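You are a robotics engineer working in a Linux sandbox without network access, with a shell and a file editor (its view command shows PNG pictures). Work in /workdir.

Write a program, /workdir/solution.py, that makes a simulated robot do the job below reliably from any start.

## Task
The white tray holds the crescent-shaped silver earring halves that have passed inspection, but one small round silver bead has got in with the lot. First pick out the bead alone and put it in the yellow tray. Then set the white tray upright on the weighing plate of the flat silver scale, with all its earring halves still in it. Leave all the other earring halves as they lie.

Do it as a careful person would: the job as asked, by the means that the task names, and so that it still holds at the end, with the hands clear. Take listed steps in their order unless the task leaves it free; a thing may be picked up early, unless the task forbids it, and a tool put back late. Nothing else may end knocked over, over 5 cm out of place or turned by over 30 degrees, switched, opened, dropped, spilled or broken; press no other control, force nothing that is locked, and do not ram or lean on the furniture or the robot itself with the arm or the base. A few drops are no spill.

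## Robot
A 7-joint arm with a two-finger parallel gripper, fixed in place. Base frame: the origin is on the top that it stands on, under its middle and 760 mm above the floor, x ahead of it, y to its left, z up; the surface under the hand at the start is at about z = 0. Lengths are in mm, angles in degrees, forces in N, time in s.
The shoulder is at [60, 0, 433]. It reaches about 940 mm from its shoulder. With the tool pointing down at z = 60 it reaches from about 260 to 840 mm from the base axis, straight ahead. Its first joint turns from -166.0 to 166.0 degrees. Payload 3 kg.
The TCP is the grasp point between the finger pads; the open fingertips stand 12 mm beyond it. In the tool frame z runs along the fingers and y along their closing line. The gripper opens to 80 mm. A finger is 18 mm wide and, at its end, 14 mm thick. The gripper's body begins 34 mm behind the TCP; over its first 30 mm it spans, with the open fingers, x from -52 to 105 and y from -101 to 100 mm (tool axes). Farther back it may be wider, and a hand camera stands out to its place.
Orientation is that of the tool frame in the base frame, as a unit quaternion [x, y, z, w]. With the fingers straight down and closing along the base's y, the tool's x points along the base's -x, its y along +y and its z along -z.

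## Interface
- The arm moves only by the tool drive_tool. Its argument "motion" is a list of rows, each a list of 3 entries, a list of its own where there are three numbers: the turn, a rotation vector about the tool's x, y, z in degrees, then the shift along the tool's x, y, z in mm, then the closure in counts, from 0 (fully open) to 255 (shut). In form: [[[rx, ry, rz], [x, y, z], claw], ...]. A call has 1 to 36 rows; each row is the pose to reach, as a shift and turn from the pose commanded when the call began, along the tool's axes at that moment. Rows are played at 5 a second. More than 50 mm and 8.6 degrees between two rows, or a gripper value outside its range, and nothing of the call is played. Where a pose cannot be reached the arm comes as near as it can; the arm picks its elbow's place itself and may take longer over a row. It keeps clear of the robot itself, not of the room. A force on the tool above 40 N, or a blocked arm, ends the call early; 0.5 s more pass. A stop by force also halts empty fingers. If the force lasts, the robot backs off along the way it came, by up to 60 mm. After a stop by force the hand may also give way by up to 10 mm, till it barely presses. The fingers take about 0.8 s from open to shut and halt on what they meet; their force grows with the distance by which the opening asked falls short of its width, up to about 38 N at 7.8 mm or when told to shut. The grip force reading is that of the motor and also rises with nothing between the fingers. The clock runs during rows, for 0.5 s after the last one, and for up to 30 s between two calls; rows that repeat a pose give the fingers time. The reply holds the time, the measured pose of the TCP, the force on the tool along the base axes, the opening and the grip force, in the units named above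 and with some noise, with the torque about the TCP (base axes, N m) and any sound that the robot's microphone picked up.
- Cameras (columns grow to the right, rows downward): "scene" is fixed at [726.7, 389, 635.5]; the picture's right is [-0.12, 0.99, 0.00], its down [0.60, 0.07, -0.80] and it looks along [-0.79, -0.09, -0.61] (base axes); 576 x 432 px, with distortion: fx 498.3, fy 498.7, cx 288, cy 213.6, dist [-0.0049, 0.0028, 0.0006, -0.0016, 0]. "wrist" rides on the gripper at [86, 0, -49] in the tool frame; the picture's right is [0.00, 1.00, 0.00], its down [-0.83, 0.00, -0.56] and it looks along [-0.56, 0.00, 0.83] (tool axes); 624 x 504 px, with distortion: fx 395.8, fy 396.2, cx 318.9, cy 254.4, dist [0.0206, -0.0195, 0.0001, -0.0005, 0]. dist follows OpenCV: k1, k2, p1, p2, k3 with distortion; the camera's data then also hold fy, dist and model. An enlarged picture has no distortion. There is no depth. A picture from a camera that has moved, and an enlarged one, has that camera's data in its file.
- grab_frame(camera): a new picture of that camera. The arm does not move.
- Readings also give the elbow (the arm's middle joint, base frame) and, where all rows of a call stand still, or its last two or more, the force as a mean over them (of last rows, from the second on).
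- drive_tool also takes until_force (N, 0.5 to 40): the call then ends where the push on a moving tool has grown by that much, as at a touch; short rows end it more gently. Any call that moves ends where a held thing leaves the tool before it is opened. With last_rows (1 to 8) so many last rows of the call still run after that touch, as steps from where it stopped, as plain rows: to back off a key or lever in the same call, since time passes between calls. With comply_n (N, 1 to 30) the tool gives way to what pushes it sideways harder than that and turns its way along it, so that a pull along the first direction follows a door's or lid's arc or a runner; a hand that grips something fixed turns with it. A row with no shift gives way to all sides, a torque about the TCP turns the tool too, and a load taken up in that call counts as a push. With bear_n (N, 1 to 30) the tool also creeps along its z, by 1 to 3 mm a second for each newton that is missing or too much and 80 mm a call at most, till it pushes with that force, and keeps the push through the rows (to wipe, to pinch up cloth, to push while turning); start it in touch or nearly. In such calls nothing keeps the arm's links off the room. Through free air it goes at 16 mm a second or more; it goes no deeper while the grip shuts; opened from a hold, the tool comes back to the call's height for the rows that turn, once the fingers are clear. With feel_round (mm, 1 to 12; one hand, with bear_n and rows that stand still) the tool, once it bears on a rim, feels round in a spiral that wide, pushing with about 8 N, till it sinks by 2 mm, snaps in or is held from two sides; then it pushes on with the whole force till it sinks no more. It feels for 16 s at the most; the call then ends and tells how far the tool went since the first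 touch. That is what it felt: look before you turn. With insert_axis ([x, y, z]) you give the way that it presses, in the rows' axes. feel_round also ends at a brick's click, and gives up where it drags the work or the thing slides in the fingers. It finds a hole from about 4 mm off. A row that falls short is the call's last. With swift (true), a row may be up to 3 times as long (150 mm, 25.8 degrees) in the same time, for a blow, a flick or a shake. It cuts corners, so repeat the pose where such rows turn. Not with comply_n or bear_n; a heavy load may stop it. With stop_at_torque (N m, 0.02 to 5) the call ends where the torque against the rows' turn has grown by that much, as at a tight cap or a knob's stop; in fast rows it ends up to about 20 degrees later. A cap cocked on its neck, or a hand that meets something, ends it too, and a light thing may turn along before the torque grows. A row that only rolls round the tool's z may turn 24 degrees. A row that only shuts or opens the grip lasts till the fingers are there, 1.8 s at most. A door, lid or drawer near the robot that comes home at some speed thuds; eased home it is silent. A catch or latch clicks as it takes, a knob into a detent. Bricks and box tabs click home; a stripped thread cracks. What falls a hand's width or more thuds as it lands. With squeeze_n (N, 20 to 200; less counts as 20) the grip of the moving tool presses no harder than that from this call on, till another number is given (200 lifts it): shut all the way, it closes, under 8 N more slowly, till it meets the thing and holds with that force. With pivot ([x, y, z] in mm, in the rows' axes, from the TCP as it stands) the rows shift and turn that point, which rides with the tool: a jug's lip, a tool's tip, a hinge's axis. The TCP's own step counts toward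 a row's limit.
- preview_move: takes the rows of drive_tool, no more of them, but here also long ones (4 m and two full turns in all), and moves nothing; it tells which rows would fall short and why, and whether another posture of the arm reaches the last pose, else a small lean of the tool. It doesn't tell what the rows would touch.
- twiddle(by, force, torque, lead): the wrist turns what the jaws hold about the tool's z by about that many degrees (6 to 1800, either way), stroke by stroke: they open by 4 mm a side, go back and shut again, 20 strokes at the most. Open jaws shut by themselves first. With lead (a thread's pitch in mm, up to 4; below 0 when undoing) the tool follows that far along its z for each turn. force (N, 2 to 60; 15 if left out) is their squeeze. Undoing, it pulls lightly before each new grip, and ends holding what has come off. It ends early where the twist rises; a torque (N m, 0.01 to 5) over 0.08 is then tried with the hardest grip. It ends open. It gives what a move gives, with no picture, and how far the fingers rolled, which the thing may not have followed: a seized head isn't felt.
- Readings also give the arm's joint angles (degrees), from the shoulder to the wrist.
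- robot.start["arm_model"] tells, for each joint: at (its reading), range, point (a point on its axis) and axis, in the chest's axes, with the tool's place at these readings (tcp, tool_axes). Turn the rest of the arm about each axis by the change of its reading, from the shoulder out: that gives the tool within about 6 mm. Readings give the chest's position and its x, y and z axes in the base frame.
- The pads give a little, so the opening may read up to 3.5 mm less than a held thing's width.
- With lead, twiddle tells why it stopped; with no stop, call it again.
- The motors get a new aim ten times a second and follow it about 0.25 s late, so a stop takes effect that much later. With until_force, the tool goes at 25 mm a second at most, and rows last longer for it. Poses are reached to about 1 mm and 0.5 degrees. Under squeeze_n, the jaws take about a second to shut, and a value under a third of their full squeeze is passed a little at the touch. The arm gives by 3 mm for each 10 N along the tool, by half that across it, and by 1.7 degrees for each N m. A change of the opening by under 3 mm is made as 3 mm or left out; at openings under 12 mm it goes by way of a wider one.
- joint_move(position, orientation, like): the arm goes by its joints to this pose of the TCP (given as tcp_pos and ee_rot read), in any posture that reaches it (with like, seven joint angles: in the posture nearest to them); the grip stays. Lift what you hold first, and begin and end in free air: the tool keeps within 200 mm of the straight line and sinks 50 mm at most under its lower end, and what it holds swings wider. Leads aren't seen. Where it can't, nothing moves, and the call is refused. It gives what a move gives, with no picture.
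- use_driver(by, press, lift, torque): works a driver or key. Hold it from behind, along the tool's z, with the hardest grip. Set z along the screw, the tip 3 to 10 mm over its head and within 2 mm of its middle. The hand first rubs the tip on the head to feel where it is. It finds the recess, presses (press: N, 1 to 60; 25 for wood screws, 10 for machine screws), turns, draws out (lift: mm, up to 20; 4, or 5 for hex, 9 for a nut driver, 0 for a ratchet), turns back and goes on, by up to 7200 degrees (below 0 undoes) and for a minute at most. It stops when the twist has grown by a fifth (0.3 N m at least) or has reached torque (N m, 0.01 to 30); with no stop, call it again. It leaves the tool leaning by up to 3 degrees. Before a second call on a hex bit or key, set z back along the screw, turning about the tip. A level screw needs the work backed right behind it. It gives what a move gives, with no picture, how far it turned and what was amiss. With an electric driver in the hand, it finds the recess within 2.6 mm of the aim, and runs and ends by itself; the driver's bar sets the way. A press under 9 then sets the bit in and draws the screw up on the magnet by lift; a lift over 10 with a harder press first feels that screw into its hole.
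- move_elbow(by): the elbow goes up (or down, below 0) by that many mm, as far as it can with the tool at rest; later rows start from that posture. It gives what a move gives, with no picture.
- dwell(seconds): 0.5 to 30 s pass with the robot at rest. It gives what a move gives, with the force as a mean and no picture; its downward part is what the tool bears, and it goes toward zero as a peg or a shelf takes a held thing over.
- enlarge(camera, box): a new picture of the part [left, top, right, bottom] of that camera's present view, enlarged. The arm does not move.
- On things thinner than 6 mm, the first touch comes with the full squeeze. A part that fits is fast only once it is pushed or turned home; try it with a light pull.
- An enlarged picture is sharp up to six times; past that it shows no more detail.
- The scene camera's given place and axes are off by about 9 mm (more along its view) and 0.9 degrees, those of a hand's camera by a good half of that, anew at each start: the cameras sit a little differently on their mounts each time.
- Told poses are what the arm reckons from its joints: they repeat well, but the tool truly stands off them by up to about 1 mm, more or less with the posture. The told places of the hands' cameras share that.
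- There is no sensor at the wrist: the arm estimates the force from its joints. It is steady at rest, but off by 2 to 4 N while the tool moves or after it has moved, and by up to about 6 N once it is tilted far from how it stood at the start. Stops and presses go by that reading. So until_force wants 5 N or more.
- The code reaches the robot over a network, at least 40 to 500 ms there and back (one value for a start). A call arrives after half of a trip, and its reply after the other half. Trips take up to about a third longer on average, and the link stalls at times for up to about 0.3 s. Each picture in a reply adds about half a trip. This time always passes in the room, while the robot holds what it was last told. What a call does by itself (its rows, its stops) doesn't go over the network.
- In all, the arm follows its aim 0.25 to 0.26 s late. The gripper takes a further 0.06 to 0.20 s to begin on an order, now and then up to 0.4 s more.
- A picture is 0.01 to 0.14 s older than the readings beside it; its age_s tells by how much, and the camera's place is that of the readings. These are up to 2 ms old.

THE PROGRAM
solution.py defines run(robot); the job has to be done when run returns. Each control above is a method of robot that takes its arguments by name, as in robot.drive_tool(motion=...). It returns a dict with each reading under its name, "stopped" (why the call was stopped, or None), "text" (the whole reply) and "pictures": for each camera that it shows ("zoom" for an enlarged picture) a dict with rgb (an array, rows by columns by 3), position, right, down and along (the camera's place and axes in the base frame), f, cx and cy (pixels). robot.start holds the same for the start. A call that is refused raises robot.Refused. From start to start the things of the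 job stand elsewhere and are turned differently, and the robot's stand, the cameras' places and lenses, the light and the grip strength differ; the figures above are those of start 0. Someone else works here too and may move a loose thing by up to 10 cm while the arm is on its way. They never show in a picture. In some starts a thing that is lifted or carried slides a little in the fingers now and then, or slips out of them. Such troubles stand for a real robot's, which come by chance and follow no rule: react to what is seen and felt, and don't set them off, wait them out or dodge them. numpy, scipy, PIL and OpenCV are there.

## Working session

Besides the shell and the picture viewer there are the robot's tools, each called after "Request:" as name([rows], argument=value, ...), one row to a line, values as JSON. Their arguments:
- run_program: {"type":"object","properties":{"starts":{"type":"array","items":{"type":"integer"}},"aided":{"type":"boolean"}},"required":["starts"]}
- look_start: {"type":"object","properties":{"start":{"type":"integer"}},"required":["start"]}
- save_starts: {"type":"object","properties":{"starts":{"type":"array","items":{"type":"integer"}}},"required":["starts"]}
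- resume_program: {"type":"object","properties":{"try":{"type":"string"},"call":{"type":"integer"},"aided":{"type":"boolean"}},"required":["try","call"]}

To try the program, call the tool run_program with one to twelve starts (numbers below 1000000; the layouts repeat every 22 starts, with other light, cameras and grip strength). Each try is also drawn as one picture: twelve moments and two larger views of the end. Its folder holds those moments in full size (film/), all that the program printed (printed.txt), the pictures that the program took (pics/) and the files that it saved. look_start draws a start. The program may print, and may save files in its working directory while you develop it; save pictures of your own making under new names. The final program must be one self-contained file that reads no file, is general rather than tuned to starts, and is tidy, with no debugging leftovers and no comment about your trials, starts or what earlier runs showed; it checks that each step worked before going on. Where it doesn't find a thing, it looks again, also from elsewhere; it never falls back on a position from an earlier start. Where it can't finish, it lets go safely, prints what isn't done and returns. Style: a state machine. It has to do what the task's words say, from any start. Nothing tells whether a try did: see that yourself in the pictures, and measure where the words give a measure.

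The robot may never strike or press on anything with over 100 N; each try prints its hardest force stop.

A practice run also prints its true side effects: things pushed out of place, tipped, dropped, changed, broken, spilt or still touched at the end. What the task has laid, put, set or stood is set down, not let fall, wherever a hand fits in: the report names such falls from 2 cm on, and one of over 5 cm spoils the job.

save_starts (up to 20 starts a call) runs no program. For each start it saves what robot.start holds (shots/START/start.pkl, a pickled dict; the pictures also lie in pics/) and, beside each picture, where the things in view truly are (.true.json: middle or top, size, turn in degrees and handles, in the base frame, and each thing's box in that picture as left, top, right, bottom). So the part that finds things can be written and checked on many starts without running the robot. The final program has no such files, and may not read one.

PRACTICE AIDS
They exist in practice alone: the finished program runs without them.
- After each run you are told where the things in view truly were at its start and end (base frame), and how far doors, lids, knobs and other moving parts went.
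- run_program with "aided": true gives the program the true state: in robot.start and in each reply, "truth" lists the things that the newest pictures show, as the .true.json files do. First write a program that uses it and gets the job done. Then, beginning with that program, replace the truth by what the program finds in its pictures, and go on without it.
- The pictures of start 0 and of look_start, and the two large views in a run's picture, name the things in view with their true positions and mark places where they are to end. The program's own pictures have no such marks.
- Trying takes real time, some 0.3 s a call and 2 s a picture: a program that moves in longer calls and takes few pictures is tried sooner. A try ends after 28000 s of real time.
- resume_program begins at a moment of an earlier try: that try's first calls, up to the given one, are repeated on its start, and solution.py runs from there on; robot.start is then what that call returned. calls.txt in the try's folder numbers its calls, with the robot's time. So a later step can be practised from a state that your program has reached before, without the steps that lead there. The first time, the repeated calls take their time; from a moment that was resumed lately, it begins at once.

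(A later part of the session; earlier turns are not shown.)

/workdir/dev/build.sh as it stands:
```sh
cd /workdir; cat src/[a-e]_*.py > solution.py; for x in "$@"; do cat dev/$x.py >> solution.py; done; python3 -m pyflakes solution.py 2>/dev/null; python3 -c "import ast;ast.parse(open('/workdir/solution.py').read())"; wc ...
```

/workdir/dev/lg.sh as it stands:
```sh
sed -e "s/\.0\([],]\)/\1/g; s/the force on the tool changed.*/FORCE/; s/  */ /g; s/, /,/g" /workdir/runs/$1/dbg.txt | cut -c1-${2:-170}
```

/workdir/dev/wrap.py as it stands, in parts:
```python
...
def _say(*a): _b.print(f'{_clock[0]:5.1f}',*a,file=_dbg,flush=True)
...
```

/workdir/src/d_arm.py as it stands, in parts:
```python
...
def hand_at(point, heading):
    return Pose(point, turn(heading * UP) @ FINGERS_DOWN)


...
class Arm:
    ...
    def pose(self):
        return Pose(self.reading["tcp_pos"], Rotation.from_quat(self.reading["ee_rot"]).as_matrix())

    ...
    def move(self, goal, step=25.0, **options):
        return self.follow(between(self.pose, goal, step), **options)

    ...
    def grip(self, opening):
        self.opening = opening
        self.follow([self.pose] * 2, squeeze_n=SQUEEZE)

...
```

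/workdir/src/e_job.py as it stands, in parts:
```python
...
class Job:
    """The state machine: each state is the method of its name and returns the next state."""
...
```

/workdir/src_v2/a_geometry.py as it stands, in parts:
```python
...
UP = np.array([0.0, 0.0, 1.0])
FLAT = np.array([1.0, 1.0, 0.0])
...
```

View /workdir/runs/034_start1/film.png

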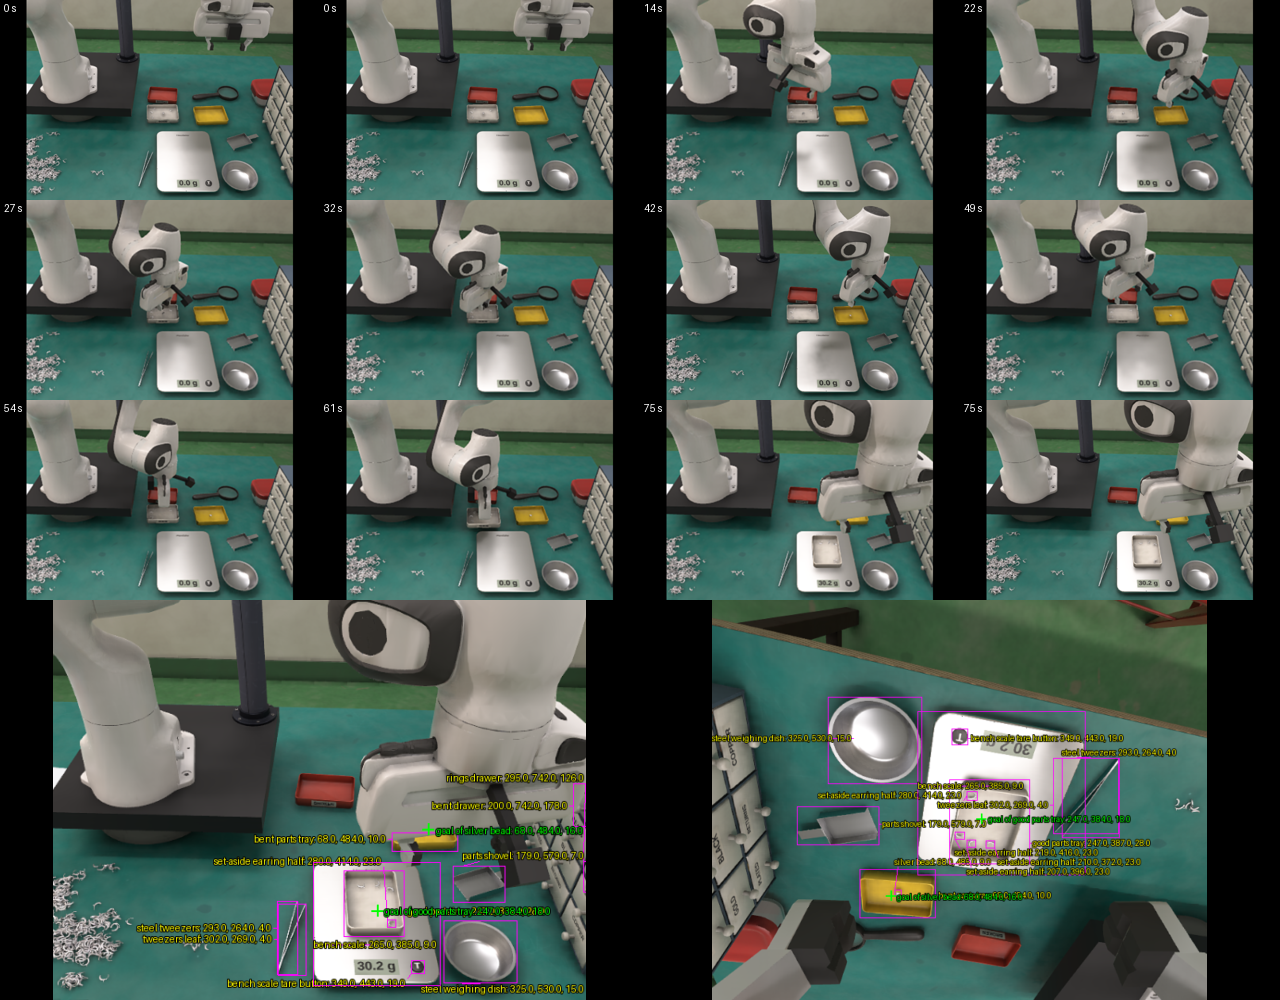

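```bash
cd /workdir && for r in 1 31 11 155 12 26; do echo == $r; grep -E "way_onto|follow_slide|hold|FORCE|force on|things_on|scale_still|feel_down" runs/034_start$r/dbg.txt | cut -c1-150; done; sh dev/lg.sh 034_start155 150 | tail -42
```

```text
== 1
 29.2    feel_down True 
 36.6    feel_down True 
 49.2    scale_still_there True 
 49.2    things_on_mat [1939] 
 56.8    feel_down True 
 58.7    way_onto (P(110.0,318.9,0.0 h93.0 t0.0) P(197.8,324.6,0.0 h93.0 t0.0) True) 
 61.3    follow_slide True 
 61.3    hold P(0.1,38.9,18.3 h0.0 t0.0) tray P(109.9,318.6,21.7 h93.0 t0.2)
 67.3    feel_down True 
== 31
 26.8    feel_down True 
 34.4    feel_down True 
 53.1    scale_still_there True 
 53.1    things_on_mat [2300] 
 61.5    feel_down True 
 63.1    way_onto (P(304.3,147.0,0.0 h47.5 t0.0) P(370.4,88.9,0.0 h47.5 t0.0) True) 
 65.8    follow_slide True 
 65.8    hold P(0.2,39.1,17.3 h-179.6 t0.2) tray P(303.6,145.9,22.6 h47.2 t0.1)
 70.6    feel_down True 
== 11
 36.8    feel_down True 
 44.9    feel_down True 
 60.0    scale_still_there True 
 60.0    things_on_mat [1909] 
 69.7    feel_down True 
 72.2    way_onto (P(303.0,146.0,0.0 h47.9 t0.0) P(369.4,88.3,0.0 h47.9 t0.0) True) 
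 75.3    follow_slide True 
 75.3    hold P(-0.3,39.8,18.3 h-179.6 t0.3) tray P(303.1,145.1,21.5 h47.9 t0.4)
 80.3    feel_down True 
== 155
 37.7    feel_down True 
 46.0    feel_down True 
 61.1    scale_still_there True 
 61.1    things_on_mat [2001] 
 69.2    feel_down True 
 70.8    way_onto (P(109.7,317.8,0.0 h93.1 t0.0) P(197.4,323.9,0.0 h93.1 t0.0) True) 
 73.9    follow_slide True 
 73.9    hold P(-0.4,39.5,17.7 h0.3 t0.5) tray P(110.4,317.8,22.8 h93.1 t0.2)
 80.9 drive 2 [245.2, 424.9, 39.2] 3 [59, 40, 3, 135, -24, 5, -97] Fz 0.0 w 2.3 stopped in row 2: the force on the tool changed by as much as was aske
 82.2 drive 2 [245.2, 424.9, 39.2] 3 [59, 40, 3, 135, -24, 5, -97] Fz -0.6 w 2.3 stopped in row 2: the force on the tool changed by as much as was ask
 82.2    feel_down False 
== 12
 35.0    feel_down True 
 43.8    feel_down True 
 60.7    scale_still_there True 
 60.7    things_on_mat [2096] 
 71.1    feel_down True 
 73.1    way_onto (P(337.9,182.1,0.0 h48.0 t0.0) P(404.1,124.1,0.0 h48.0 t0.0) True) 
 76.5    follow_slide True 
 76.5    hold P(-0.2,39.3,18.7 h-180.0 t0.0) tray P(338.6,182.1,21.2 h48.1 t0.6)
 82.0    feel_down True 
== 26
 25.6    feel_down True 
 32.8    feel_down True 
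 45.5    scale_still_there True 
 45.5    things_on_mat [2791] 
 51.9    feel_down True 
 53.5    way_onto (P(147.4,-232.3,0.0 h137.8 t0.0) P(89.8,-298.8,0.0 h137.8 t0.0) True) 
 56.0    follow_slide True 
 56.0    hold P(-0.6,-39.4,17.3 h179.8 t3.9) tray P(147.0,-232.6,23.1 h137.8 t0.1)
 62.4    feel_down True 
 61.1 fit_scale (0.12 P(265,385.9,0.0 h2.4 t0.0) [16]) 
 61.1 scale_still_there True 
 61.1 find_contents ([139] [129] [162] [173]) 
 61.1 things_on_mat [2001] 
 61.1 preview would fall short: row 19 (row 19: the arm would meet the robot's body; short by 35.0 mm and 0.0 degrees; no clear posture reaches the la
 61.1 can_reach False 
 61.1 preview would fall short: row 19 (row 19: the arm would meet the robot's body; short by 29.0 mm and 0.0 degrees; no clear posture reaches the la
 61.1 can_reach False 
 61.1 can_reach True 
 66.0 drive 8 [25.7,313.3,52.6] 93 [108,36,-20,157,-49,-16,-134] Fz 0.4 w 12.2 
 66.0 pic 22 W [65,315,10] 93.0 0 B [69,484,9]
 66.0 agreed 0.69 0.8
 66.0 still_there True 
 69.2 drive 9 [25.4,312,17.1] 93 [112,45,-22,153,-44,-22,-135] Fz 0.6 w 12.2 
 69.2 feel_down True 
 70.8 drive 3 [25.4,312,17.2] 93 [112,45,-22,153,-44,-23,-135] Fz 0.8 w 2.7 
 70.8 pic 23 W [64,315,10] 93.0 0 B [69,484,9]
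 70.8 grip_tray State.CARRY_TRAY 
 70.8 way_onto (P(109.7,317.8,0.0 h93.1 t0.0) P(197.4,323.9,0.0 h93.1 t0.0) True) 
 73.9 drive 8 [71,315.2,40.4] 93 [104,40,-25,154,-52,-20,-138] Fz 1.3 w 2.7 
 73.9 pic 24 W [109,318,33] 93.0 0 B [69,484,9]
 73.9 follow_slide True 
 73.9 hold P(-0.4,39.5,17.7 h0.3 t0.5) tray P(110.4,317.8,22.8 h93.1 t0.2)
 79.5 drive 21 [245.5,424.9,39.4] 3 [59,40,3,135,-24,5,-97] Fz -0.3 w 2.3 
 80.9 drive 2 [245.2,424.9,39.2] 3 [59,40,3,135,-24,5,-97] Fz 0.0 w 2.3 stopped in row 2: FORCE
 82.2 drive 2 [245.2,424.9,39.2] 3 [59,40,3,135,-24,5,-97] Fz -0.6 w 2.3 stopped in row 2: FORCE
 82.2 feel_down False 
 83.8 drive 3 [245.2,424.9,39.1] 3 [59,40,3,135,-24,5,-97] Fz -1.8 w 14.4 
 83.8 carry_tray State.CHECK_TRAY 
 85.3 drive 3 [244.7,424.8,64.9] 3 [57,36,5,137,-24,7,-97] Fz 0.4 w 14.4 
 87.1 drive 4 [267.3,393.7,128] 22 [41,24,16,144,-28,14,-119] Fz 1.0 w 80.2 
 87.1 pic 25 W [248,387,28] 3.0 0 B [69,484,9]
 87.1 pic 26 W [248,387,28] 3.0 0 B [69,484,9]
 87.1 spot_tray (P(247.1,386.2,18.5 h2.6 t0.2) [136]) 
 87.1 settled P(246.8,386.1,18.0 h2.6 t0.0) 
 87.1 find_contents ([136] [187] [126] [166]) 
 90.8 drive 8 [397.9,439.3,289.5] 13 [26,14,27,125,-8,43,-134] Fz 0.7 w 80.2 
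 90.8 pic 27 W [248,387,28] 3.0 0 B [69,484,9]
 90.8 find_by_colour (0.95 P(259.6,380.4,0.0 h0.0 t0.0)) 
 90.8 fit_scale (1.00 P(265.2,385.7,0.0 h2.1 t0.0) [138]) 
 90.8 face_display P(265.2,385.7,0.0 h2.1 t0.0) 
 90.8 check_tray State.DONE 
```

```bash
cd /workdir && cat > dev/fault_bead.py <<'EOF'

_pb=Job.place_bead;_once=[]
def _pb2(s):
    if not _once:
        _once.append(1)
        here=s.arm.pose
        mid=(s.white.pose.origin+s.yellow.pose.origin)/2
        s.arm.move(hand_at(mid*FLAT+45*UP,here.heading))
        s.arm.grip(14);s.arm.grip(0)
        _say('FAULT injected')
    return _pb(s)
Job.place_bead=_pb2
EOF
sh dev/build.sh wrap fault_bead
```

```text
1164 solution.py
```

Request:
run_program(starts=[1,12,26], aided=true)

```text
start 1: the program ran to its end; ended at 138 s after 99 calls; force stops 0; side effects: none; picture: runs/035_start1/film.png
truly, at the start (base frame, mm): silver bead middle [62.0, 318.0, 9.0], turned 90.0 degrees; bent parts tray middle [68.0, 484.0, 10.0], turned -85.0 degrees; good parts tray middle [65.0, 315.0, 10.0], turned 93.0 degrees; bench scale pan top [247.0, 384.0, 18.0], turned 92.0 degrees; recast drawer middle [105.0, 742.0, 178.0], slid to 0.0 (shut 0.0, open 105.0); samples drawer middle [105.0, 742.0, 126.0], slid to 0.0 (shut 0.0, open 105.0); bent drawer middle [200.0, 742.0, 178.0], slid to 0.0 (shut 0.0, open 105.0); silver bead middle [216.0, 709.0, 121.0], turned 90.0 degrees; parts shovel middle [179.0, 579.0, 7.0], turned 22.0 degrees; magnifying glass middle [-55.0, 520.0, 9.0], turned 105.0 degrees; set-aside earring half middle [39.0, 346.0, 5.0], turned -50.0 degrees; beads drawer middle [200.0, 742.0, 126.0], slid to 0.0 (shut 0.0, open 105.0); gold drawer middle [105.0, 742.0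, 74.0], slid to 0.0 (shut 0.0, open 105.0); small parts chest middle [200.0, 746.0, 108.0], turned 0.0 degrees; black drawer middle [200.0, 742.0, 74.0], slid to 0.0 (shut 0.0, open 105.0); rose drawer middle [295.0, 742.0, 178.0], slid to 0.0 (shut 0.0, open 105.0)
truly, at the end (base frame, mm): silver bead middle [68.0, 485.0, 9.0], turned 83.0 degrees; bent parts tray middle [68.0, 484.0, 10.0], turned -85.0 degrees; good parts tray middle [246.0, 388.0, 28.0], turned 2.0 degrees; bench scale pan top [247.0, 384.0, 18.0], turned 92.0 degrees; bench scale tare button middle [349.0, 443.0, 19.0], slid to -0.0 (shut 0.0, open 2.0); set-aside earring half middle [278.0, 414.0, 23.0], turned -141.0 degrees; steel weighing dish middle [325.0, 530.0, 15.0], turned 90.0 degrees; bench scale middle [265.0, 385.0, 9.0], turned 92.0 degrees; set-aside earring half middle [218.0, 417.0, 23.0], turned 149.0 degrees; set-aside earring half middle [206.0, 396.0, 23.0], turned 69.0 degrees; set-aside earring half middle [210.0, 372.0, 23.0], turned -1.0 degrees; tweezers leaf middle [302.0, 269.0, 4.0], turned to -0.0 degrees (shut 0.0, open 6.0); steel tweezers middle [293.0, 264.0, 4.0], turned 168.0 degrees; rings drawer middle [295.0, 742.0, 126.0], slid to 0.0 (shut 0.0, open 105.0); bent drawer middle [200.0, 742.0, 178.0], slid to 0.0 (shut 0.0, open 105.0); parts shovel middle [179.0, 579.0, 7.0], turned 22.0 degrees
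truly, parts that move: recast drawer slides from 0 (shut) to 105 (open) mm: 0 at the start, 0 to 0 on the way, 0 at the end; samples drawer slides from 0 (shut) to 105 (open) mm: 0 at the start, 0 to 0 on the way, 0 at the end; bent drawer slides from 0 (shut) to 105 (open) mm: 0 at the start, 0 to 0 on the way, 0 at the end; beads drawer slides from 0 (shut) to 105 (open) mm: 0 at the start, 0 to 0 on the way, 0 at the end; gold drawer slides from 0 (shut) to 105 (open) mm: 0 at the start, 0 to 0 on the way, 0 at the end; black drawer slides from 0 (shut) to 105 (open) mm: 0 at the start, 0 to 0 on the way, 0 at the end; rose drawer slides from 0 (shut) to 105 (open) mm: 0 at the start, 0 to 0 on the way, 0 at the end; tweezers leaf turns from 0 (shut) to 6 (open) degrees: -0 at the start, -0 to -0 on the way, -0 at the end
Done.

start 12: the program ran to its end; ended at 111 s after 60 calls; force stops 0; side effects: none; picture: runs/035_start12/film.png
truly, at the start (base frame, mm): silver bead middle [304.0, 216.0, 9.0], turned 45.0 degrees; bent parts tray middle [389.0, 304.0, 10.0], turned 43.0 degrees; good parts tray middle [304.0, 212.0, 10.0], turned 48.0 degrees; bench scale pan top [482.0, 132.0, 18.0], turned 47.0 degrees; broken parts tray middle [230.0, 286.0, 10.0], turned 41.0 degrees; magnifying glass middle [364.0, 442.0, 9.0], turned 60.0 degrees; set-aside earring half middle [308.0, 253.0, 5.0], turned -95.0 degrees; set-aside earring half middle [270.0, 189.0, 5.0], turned 115.0 degrees; set-aside earring half middle [289.0, 175.0, 5.0], turned 45.0 degrees
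truly, at the end (base frame, mm): silver bead middle [346.0, 259.0, 4.0], turned 125.0 degrees; bent parts tray middle [389.0, 304.0, 10.0], turned 43.0 degrees; good parts tray middle [304.0, 212.0, 10.0], turned 48.0 degrees; bench scale pan top [482.0, 132.0, 18.0], turned 47.0 degrees; set-aside earring half middle [289.0, 175.0, 5.0], turned 45.0 degrees; set-aside earring half middle [270.0, 189.0, 5.0], turned 115.0 degrees; set-aside earring half middle [263.0, 213.0, 5.0], turned -165.0 degrees; set-aside earring half middle [308.0, 253.0, 5.0], turned -95.0 degrees; broken parts tray middle [230.0, 286.0, 10.0], turned 41.0 degrees; bench scale middle [495.0, 120.0, 9.0], turned 47.0 degrees; steel tweezers middle [430.0, 15.0, 4.0], turned 123.0 degrees; tweezers leaf middle [439.0, 12.0, 4.0], turned to -0.0 degrees (shut 0.0, open 6.0); magnifying glass middle [364.0, 442.0, 9.0], turned 60.0 degrees; parts shovel middle [572.0, 318.0, 7.0], turned -23.0 degrees; bench scale tare button middle [595.0, 102.0, 19.0], slid to -0.0 (shut 0.0, open 2.0); steel weighing dish middle [640.0, 180.0, 15.0], turned 45.0 degrees
truly, parts that move: recast drawer slides from 0 (shut) to 105 (open) mm: 0 at the start, 0 to 0 on the way, 0 at the end; bent drawer slides from 0 (shut) to 105 (open) mm: 0 at the start, 0 to 0 on the way, 0 at the end; samples drawer slides from 0 (shut) to 105 (open) mm: 0 at the start, 0 to 0 on the way, 0 at the end; beads drawer slides from 0 (shut) to 105 (open) mm: 0 at the start, 0 to 0 on the way, 0 at the end; rose drawer slides from 0 (shut) to 105 (open) mm: 0 at the start, 0 to 0 on the way, 0 at the end; bench scale tare button slides from 0 (shut) to 2 (open) mm: -0 at the start, -0 to -0 on the way, -0 at the end; tweezers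 leaf turns from 0 (shut) to 6 (open) degrees: -0 at the start, -0 to -0 on the way, -0 at the end; gold drawer slides from 0 (shut) to 105 (open) mm: 0 at the start, 0 to 0 on the way, 0 at the end
Stopped: the bead is nowhere to be seen.
Not done: the bead is not in the yellow tray; the white tray is not on the scale.

start 26: the program ran to its end; ended at 154 s after 89 calls; force stops 0; side effects: none; picture: runs/035_start26/film.png
truly, at the start (base frame, mm): silver bead middle [181.0, -198.0, 9.0], turned -45.0 degrees; bent parts tray middle [273.0, -314.0, 10.0], turned 143.0 degrees; good parts tray middle [177.0, -198.0, 10.0], turned -42.0 degrees; bench scale pan top [97.0, -376.0, 18.0], turned -43.0 degrees; magnifying glass middle [407.0, -258.0, 9.0], turned -30.0 degrees; lid middle [548.0, -413.0, 51.0], turned -41.0 degrees; samples drawer middle [451.0, -528.0, 126.0], slid to 0.0 (shut 0.0, open 105.0); broken parts tray middle [251.0, -124.0, 10.0], turned -49.0 degrees; packing box middle [548.0, -413.0, 26.0], turned -41.0 degrees; gold drawer middle [451.0, -528.0, 74.0], slid to 0.0 (shut 0.0, open 105.0); parts shovel middle [283.0, -466.0, 7.0], turned -113.0 degrees; plated drawer middle [451.0, -528.0, 22.0], slid to 0.0 (shut 0.0, open 105.0); small parts chest middle [386.0, -598.0, 108.0], turned -135.0 degrees; bench scale middle [85.0, -389.0, 9.0], turned -43.0 degrees
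truly, at the end (base frame, mm): silver bead middle [231.0, -261.0, 4.0], turned -131.0 degrees; bent parts tray middle [314.0, -358.0, 10.0], turned 142.0 degrees; good parts tray middle [177.0, -198.0, 10.0], turned -42.0 degrees; bench scale pan top [97.0, -376.0, 18.0], turned -43.0 degrees; empty plastic bag middle [-139.0, 288.0, 0.0]
truly, parts that move: samples drawer slides from 0 (shut) to 105 (open) mm: 0 at the start, 0 to 0 on the way, 0 at the end; gold drawer slides from 0 (shut) to 105 (open) mm: 0 at the start, 0 to 0 on the way, 0 at the end; plated drawer slides from 0 (shut) to 105 (open) mm: 0 at the start, 0 to 0 on the way, 0 at the end; bench scale tare button slides from 0 (shut) to 2 (open) mm: -0 at the start, -0 to -0 on the way, -0 at the end; tweezers leaf turns from 0 (shut) to 6 (open) degrees: -0 at the start, -0 to -0 on the way, -0 at the end; bent drawer slides from 0 (shut) to 105 (open) mm: 0 at the start, 0 to 0 on the way, 0 at the end; recast drawer slides from 0 (shut) to 105 (open) mm: 0 at the start, 0 to 0 on the way, 0 at the end; beads drawer slides from 0 (shut) to 105 (open) mm: 0 at the start, 0 to 0 on the way, 0 at the end
Stopped: the white tray is nowhere to be seen.
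Not done: the bead is not in the yellow tray; the white tray is not on the scale.
```

```bash
cd /workdir && sh dev/lg.sh 035_start26 150 | grep -v "^ *[0-9.]* pic" | cut -c1-140 | sed -n 1,140p
```

```text
 0.0 find_by_colour (0.99 P(280,-302.5,0.0 h144.0 t0.0)) 
 0.0 find_by_colour (0.98 P(183.8,-184.2,0.0 h138.0 t0.0)) 
 2.2 drive 3 [397.3,-244.2,310.2] 180 [-36,-11,0,151,0,40,-36] Fz -0.3 w 80.0 
 5.9 joint 0 [221.4,-335.5,310.2] -84 [-61,-19,-3,159,-2,40,-159] Fz 0.7 w 80.0 
 5.9 find_by_colour (0.99 P(167.2,-200.8,0.0 h138.0 t0.0)) 
 5.9 spot_tray (P(171.6,-200.8,-1.0 h138.0 t0.0) [136]) 
 5.9 find_by_colour (1.00 P(269,-316.2,0.0 h144.0 t0.0)) 
 5.9 survey State.CALIBRATE [1.9s]
 10.9 drive 15 [130.8,-297.6,170.2] 173 [-76,1,0,172,-2,8,-69] Fz 0.6 w 80.0 
 10.9 spot_tray (P(175.1,-193.1,0.1 h137.9 t0.0) [133]) 
 15.2 drive 13 [190.7,-249,110.3] -102 [-55,19,-16,170,-34,-10,-114] Fz 0.0 w 80.0 
 15.2 spot_tray (P(172,-198.9,-0.2 h137.9 t0.0) [136]) 
 15.2 fit_mount ([-3.7,1,0.9,-0.2,-0.3,0] P(176.9,-198.1,0.0 h137.8 t0.0) 0.06) 
 15.2 calibrate State.FIND_YELLOW [1.4s]
 18.0 drive 5 [267,-337.3,109.7] -99 [-74,23,9,152,-31,6,-117] Fz 0.4 w 80.0 
 18.0 spot_tray (P(272.8,-314.3,0.3 h142.9 t0.1) [136]) 
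 18.0 settled P(272.8,-314,0.0 h142.9 t0.0) 
 18.0 find_yellow State.FIND_BEAD 
 20.1 drive 5 [188.4,-249.7,110.1] -102 [-53,19,-19,170,-38,-10,-111] Fz -0.3 w 80.0 
 20.1 spot_tray (P(176.7,-198.2,0.1 h137.8 t0.1) [136]) 
 20.1 settled P(176.7,-198,0.0 h137.8 t0.0) 
 20.1 find_bead [181,-197.8,8.5] 
 20.1 find_contents ([237] [143] [205] [117]) 
 20.1 find_bead State.PICK_BEAD 
 20.1 can_reach True 
 22.5 drive 4 [182.1,-199.2,52.5] -84 [-43,38,-22,168,-35,-26,-125] Fz 1.1 w 20.1 
 22.5 find_bead [181.5,-198.3,8.5] 
 25.3 drive 8 [180.7,-198.5,17.7] -84 [-48,46,-14,165,-24,-30,-134] Fz 1.5 w 20.1 
 25.3 feel_down True 
 27.1 drive 3 [180.8,-198.5,17.7] -84 [-48,46,-14,165,-24,-30,-134] Fz 1.6 w 8.1 
 28.3 drive 3 [180.8,-199.4,44.1] -84 [-48,39,-16,169,-26,-26,-134] Fz -0.5 w 8.1 
 29.8 drive 4 [225.6,-256.8,46.1] -84 [-49,36,-13,160,-27,-17,-131] Fz 0.0 w 8.1 
 31.2 drive 3 [225.5,-256.6,46] -84 [-49,36,-13,160,-27,-17,-131] Fz -0.1 w 14.1 
 32.8 drive 3 [225.5,-256.6,45.9] -84 [-49,36,-13,160,-27,-17,-131] Fz 0.0 w 0.3 
 32.8 FAULT injected
 34.3 drive 4 [272.4,-314.1,44.8] -82 [-57,36,-5,149,-29,-6,-129] Fz -0.3 w 0.3 
 35.7 drive 3 [272.4,-314,44.8] -82 [-57,36,-5,149,-29,-6,-129] Fz 0.0 w 12.3 
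 35.7 place_bead State.CHECK_BEAD 
 36.9 drive 3 [272.4,-314.1,65.3] -82 [-59,32,-3,151,-30,-3,-129] Fz -1.3 w 12.3 
 38.4 drive 4 [269.9,-334.8,109.5] -98 [-68,23,5,153,-23,4,-123] Fz -0.9 w 79.6 
 38.4 spot_tray (None [92]) 
 41.1 drive 8 [259.9,-456.5,290.5] -106 [-81,4,15,137,-2,40,-139] Fz 0.0 w 79.6 
 41.1 spot_tray (P(314.7,-358.1,-1.4 h141.9 t0.3) [136]) 
 44.2 drive 7 [312.8,-380,108.3] -96 [-68,27,8,142,-18,11,-126] Fz -0.2 w 79.6 
 44.2 spot_tray (P(314,-358.4,0.2 h141.8 t0.0) [136]) 
 44.2 settled P(314,-358.3,0.0 h141.8 t0.0) 
 44.2 find_bead None 
 48.0 drive 12 [255.1,-374.2,169.6] -173 [-58,13,-4,152,3,16,-72] Fz 0.3 w 79.6 
 48.0 spot_tray (P(314.3,-357.9,-0.0 h141.7 t0.2) [136]) 
 48.0 settled P(314.2,-357.9,0.0 h141.8 t0.0) 
 48.0 find_bead None 
 48.0 check_bead State.FIND_BEAD [1.7s]
 51.6 drive 11 [188.2,-248.8,110.9] -103 [-57,18,-11,171,-22,-9,-124] Fz 0.2 w 79.6 
 51.6 spot_tray (P(176.8,-198.2,0.1 h137.8 t0.1) [136]) 
 51.6 settled P(176.8,-198.1,0.0 h137.8 t0.0) 
 51.6 find_bead None 
 55.6 drive 13 [139.6,-296.1,170] 175 [-71,1,-4,172,1,8,-71] Fz 0.2 w 79.6 
 55.6 spot_tray (P(177,-198,-0.3 h137.7 t0.1) [134]) 
 55.6 settled P(176.8,-198.1,0.0 h137.8 t0.0) 
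 55.6 find_bead None 
 61.0 drive 20 [219.8,-253.4,150.1] -48 [-75,7,10,171,-28,3,-170] Fz 0.4 w 79.6 
 61.0 spot_tray (P(176.8,-198.2,-0.0 h137.9 t0.2) [134]) 
 61.0 settled P(176.9,-198.2,0.0 h137.9 t0.0) 
 61.0 find_bead None 
 67.5 drive 26 [198.5,-272.7,170] 127 [-51,1,-11,172,3,7,-12] Fz 0.5 w 79.6 
 67.5 spot_tray (None [71]) 
 72.0 drive 17 [153.2,-339.2,289.8] -114 [-46,-22,-32,163,-19,38,-127] Fz -1.2 w 79.6 
 72.0 spot_tray (P(177.6,-197.7,-1.7 h137.8 t0.3) [136]) 
 77.2 drive 17 [199.3,-272.4,168.1] 127 [-50,2,-12,172,1,7,-10] Fz -1.0 w 79.6 
 77.2 spot_tray (None [71]) 
 77.2 find_by_colour (0.95 P(318.5,-346.5,0.0 h144.0 t0.0)) 
 77.2 find_by_colour (0.97 P(183.8,-184.2,0.0 h138.0 t0.0)) 
 83.5 drive 21 [220.9,-336.2,309.7] -84 [-36,-22,-31,159,-17,41,-148] Fz -0.1 w 79.6 
 83.5 spot_tray (P(177.2,-196.8,-2.4 h137.8 t0.3) [136]) 
 89.7 drive 21 [198.8,-271.6,168.2] 127 [-52,1,-11,172,1,7,-10] Fz 1.1 w 79.6 
 89.7 spot_tray (None [73]) 
 95.1 drive 22 [363.3,-496.5,310.1] -78 [-59,14,0,119,0,47,-160] Fz 0.0 w 79.6 
 95.1 spot_tray (P(175.1,-193.2,-4.7 h137.9 t0.5) [112]) 
101.2 drive 22 [200.1,-271.1,164.2] 127 [-50,3,-11,172,6,6,-14] Fz -0.9 w 79.6 
101.2 spot_tray (None [72]) 
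106.6 drive 21 [204.9,-351.4,310.5] -87 [-39,-20,-31,158,-16,41,-148] Fz 0.3 w 79.6 
106.6 spot_tray (P(177.2,-196.7,-2.7 h137.8 t0.3) [134]) 
112.5 drive 21 [199.4,-271.5,166.6] 127 [-50,2,-12,172,3,7,-12] Fz 0.3 w 79.6 
112.5 spot_tray (None [73]) 
117.8 drive 21 [271.7,-473.3,310.8] -86 [-50,5,-16,132,2,43,-162] Fz 0.0 w 79.6 
117.8 spot_tray (P(176.5,-194.8,-3.9 h137.7 t0.4) [125]) 
123.6 drive 21 [199.5,-271.6,166.5] 127 [-46,2,-16,172,2,6,-11] Fz -0.3 w 79.6 
123.6 spot_tray (None [73]) 
130.2 drive 27 [526.9,-225.5,311.3] -46 [-26,4,0,132,0,43,-160] Fz 0.2 w 79.6 
130.2 spot_tray (None [41]) 
136.3 drive 22 [-81.5,-502.6,308.8] -126 [-66,7,-40,132,6,43,-165] Fz -1.5 w 79.6 
136.3 spot_tray (None [82]) 
144.1 drive 30 [575.9,61.3,312.4] -13 [-8,5,15,132,-2,43,-159] Fz -0.5 w 79.6 
145.3 drive 3 [563.7,125.9,309.8] -6 [-4,5,18,132,-3,43,-158] Fz 1.1 w 79.6 
145.3 spot_tray (None [40]) 
149.4 drive 12 [365.5,422.1,311.6] 34 [17,6,38,132,-5,43,-156] Fz -0.3 w 79.6 
149.4 spot_tray (None [37]) 
153.5 drive 12 [23,517.3,309] 74 [38,9,57,132,-11,44,-152] Fz 1.2 w 79.6 
153.5 spot_tray (None [66]) 
```

```bash
cd /workdir && sh dev/lg.sh 035_start12 130 | sed -n '/FAULT/,$p'; cat dev/show.py; cat dev/lib2.py
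```

```text
 44.5 FAULT injected
 46.1 drive 3 [389.6,303.8,44.4] 2 [39,38,1,139,-12,3,-130] Fz 0.3 w 0.0 
 47.9 drive 3 [389.5,303.7,44.4] 2 [39,38,1,139,-12,3,-130] Fz 0.3 w 12.2 
 47.9 place_bead State.CHECK_BEAD 
 49.5 drive 3 [389.4,303.9,65.1] 2 [38,34,2,141,-13,5,-130] Fz 0.4 w 12.2 
 51.0 drive 3 [409.4,304.5,110] 1 [33,27,5,141,-12,12,-131] Fz 1.3 w 80.2 
 51.0 pic 13 W [304,212,10] 48.0 0 B [346,259,4]
 51.0 pic 14 W [304,212,10] 48.0 0 B [346,259,4]
 51.0 spot_tray (P(389,303.7,0.0 h43.0 t0.1) [136]) 
 51.0 settled P(389,303.7,0.0 h43.0 t0.0) 
 51.0 find_bead None 
 56.2 drive 12 [413.4,246.4,170.2] -75 [45,14,-9,150,7,16,-75] Fz -1.8 w 80.2 
 56.2 pic 15 W [304,212,10] 48.0 0 B [346,259,4]
 56.2 pic 16 W [304,212,10] 48.0 0 B [346,259,4]
 56.2 spot_tray (P(389,303.9,-0.1 h42.9 t0.1) [136]) 
 56.2 settled P(389,303.8,0.0 h43.0 t0.0) 
 56.2 find_bead None 
 56.2 check_bead State.FIND_BEAD 
 61.2 drive 11 [324.5,212.9,110.1] -1 [36,20,-2,162,-17,-2,-127] Fz 0.3 w 80.2 
 61.2 pic 17 W [304,212,10] 48.0 0 B [346,259,4]
 61.2 pic 18 W [304,212,10] 48.0 0 B [346,259,4]
 61.2 spot_tray (P(304,211.7,0.1 h48.0 t0.0) [136]) 
 61.2 settled P(303.9,211.7,0.0 h48.0 t0.0) 
 61.2 find_bead None 
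 66.3 drive 12 [326.8,153.8,169.8] -80 [42,1,-11,172,3,7,-73] Fz -0.3 w 80.2 
 66.3 pic 19 W [304,212,10] 48.0 0 B [346,259,4]
 66.3 pic 20 W [304,212,10] 48.0 0 B [346,259,4]
 66.3 spot_tray (P(303.8,211.8,-0.1 h47.9 t0.2) [136]) 
 66.3 settled P(303.8,211.7,0.0 h48.0 t0.0) 
 66.3 find_bead None 
 72.9 drive 19 [334.2,249,148.9] 52 [28,12,11,159,-16,9,-178] Fz -0.1 w 80.2 
 72.9 pic 21 W [304,212,10] 48.0 0 B [346,259,4]
 72.9 pic 22 W [304,212,10] 48.0 0 B [346,259,4]
 72.9 spot_tray (P(303.8,211.6,0.2 h48.0 t0.0) [136]) 
 72.9 settled P(303.8,211.5,0.0 h48.0 t0.0) 
 72.9 find_bead None 
 80.9 drive 26 [298.5,190.9,170.8] -132 [56,1,-17,172,1,8,-10] Fz -0.2 w 80.2 
 80.9 pic 23 W [304,212,10] 48.0 0 B [346,259,4]
 80.9 pic 24 W [304,212,10] 48.0 0 B [346,259,4]
 80.9 spot_tray (P(304.1,212.4,-0.5 h48.0 t0.2) [136]) 
 80.9 settled P(303.9,212.2,0.0 h48.0 t0.0) 
 80.9 find_bead None 
 87.6 drive 19 [410.6,305.5,110.2] 1 [31,28,7,141,-15,13,-129] Fz -0.4 w 80.2 
 87.6 pic 25 W [304,212,10] 48.0 0 B [346,259,4]
 87.6 pic 26 W [304,212,10] 48.0 0 B [346,259,4]
 87.6 spot_tray (P(388.8,303.6,0.3 h43.0 t0.1) [136]) 
 87.6 settled P(388.6,303.6,0.0 h43.0 t0.0) 
 87.6 find_bead None 
 92.7 drive 12 [412,246.9,169.5] -75 [42,14,-6,150,5,16,-74] Fz 0.1 w 80.2 
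 92.7 pic 27 W [304,212,10] 48.0 0 B [346,259,4]
 92.7 pic 28 W [304,212,10] 48.0 0 B [346,259,4]
 92.7 spot_tray (P(388.8,304,-0.1 h42.9 t0.1) [136]) 
 92.7 settled P(388.9,303.9,0.0 h43.0 t0.0) 
 92.7 find_bead None 
 97.8 drive 12 [368.1,258.3,110.5] 0 [33,23,4,152,-16,6,-128] Fz 1.1 w 80.2 
 97.8 pic 29 W [304,212,10] 48.0 0 B [346,259,4]
 97.8 find_bead None [1.1s]
101.6 drive 4 [427.7,186.7,109.4] -13 [19,24,4,150,-14,6,-130] Fz 0.2 w 80.2 
101.6 pic 30 W [304,212,10] 48.0 0 B [346,259,4]
101.6 find_bead None [1.1s]
105.8 drive 7 [306.7,330.9,109.2] 13 [43,24,6,150,-20,7,-125] Fz -0.1 w 80.2 
105.8 pic 31 W [304,212,10] 48.0 0 B [346,259,4]
105.8 find_bead None [1.1s]
109.8 drive 6 [286.1,184.9,110.3] -1 [44,18,-11,169,-24,-8,-122] Fz 1.5 w 80.2 
109.8 pic 32 W [304,212,10] 48.0 0 B [346,259,4]
109.8 find_bead None [1.1s]
import sys,pickle,cv2,numpy as np
# usage: out cols width run:tag,tag ...
out,cols,w=sys.argv[1],int(sys.argv[2]),int(sys.argv[3]);ims=[]
for a in sys.argv[4:]:
    run,tags=a.split(':');log=pickle.load(open(f'/workdir/runs/{run}/log.pkl','rb'))
    for tag,rep,last,T in log:
        if tag in tags.split(','):
            for cam,p in rep['pictures'].items():
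                x=np.ascontiguousarray(p['rgb'][...,::-1]);h=int(w*504/624)
                s=min(w/x.shape[1],h/x.shape[0]); x=cv2.resize(x,None,fx=s,fy=s,interpolation=cv2.INTER_AREA)
                c=np.zeros((h,w,3),np.uint8); c[:min(h,x.shape[0]),:x.shape[1]]=x[:h,:w]
                cv2.putText(c,f'{run} {tag}',(4,14),0,0.45,(0,255,255),1); ims.append(c)
while len(ims)%cols: ims.append(ims[0]*0)
cv2.imwrite(out,np.vstack([np.hstack(ims[i:i+cols]) for i in range(0,len(ims),cols)]))
import pickle,json,glob,time,sys,re
exec(''.join(open(f).read() for f in sorted(glob.glob('/workdir/src/[a-e]_*.py'))))
W,Y,S='good parts tray','bent parts tray','bench scale'
def mount_of(run):
    m=re.search(r'fit_mount \(\[(.*?)\]',open(f'/workdir/runs/{run}/dbg.txt').read());return np.array(eval(m.group(1)),float)
def pics(run):
    m=mount_of(run);out={}
    for tag,rep,last,T in pickle.load(open(f'/workdir/runs/{run}/log.pkl','rb')):
        for cam,p in rep['pictures'].items():
            if cam!='scene' and tag!='start': out[int(tag)]=(View(p,m),T,Pose(last['tcp_pos'],Rotation.from_quat(last['ee_rot']).as_matrix()),last,cam)
    return out
def draw(view,items,name=None):
    im=np.ascontiguousarray(view.rgb[...,::-1].astype(np.uint8))
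    for pts,col in items:
        for u,v in view.project(pts).reshape(-1,2): cv2.circle(im,(int(round(u*8)),int(round(v*8))),8,col,-1,cv2.LINE_AA,3)
    if name: cv2.imwrite(name,im)
    return im
```

```bash
cd /workdir && grep -n "pic" runs/035_start26/dbg.txt | sed -n 20,30p | cut -c1-60; python3 dev/show.py /tmp/a.png 3 520 035_start12:13,17,29,30 035_start26:26,27
```

```text
68: 48.0  pic 19 W [177.0, -198.0, 10.0] -42.0 0 B [231.0, -
74: 51.6  pic 20 W [177.0, -198.0, 10.0] -42.0 0 B [231.0, -
75: 51.6  pic 21 W [177.0, -198.0, 10.0] -42.0 0 B [231.0, -
80: 55.6  pic 22 W [177.0, -198.0, 10.0] -42.0 0 B [231.0, -
81: 55.6  pic 23 W [177.0, -198.0, 10.0] -42.0 0 B [231.0, -
86: 61.0  pic 24 W [177.0, -198.0, 10.0] -42.0 0 B [231.0, -
87: 61.0  pic 25 W [177.0, -198.0, 10.0] -42.0 0 B [231.0, -
92: 67.5  pic 26 W [177.0, -198.0, 10.0] -42.0 0 B [231.0, -
93: 67.5  pic 27 W [177.0, -198.0, 10.0] -42.0 0 B [231.0, -
96: 72.0  pic 28 W [177.0, -198.0, 10.0] -42.0 0 B [231.0, -
99: 77.2  pic 29 W [177.0, -198.0, 10.0] -42.0 0 B [231.0, -
```

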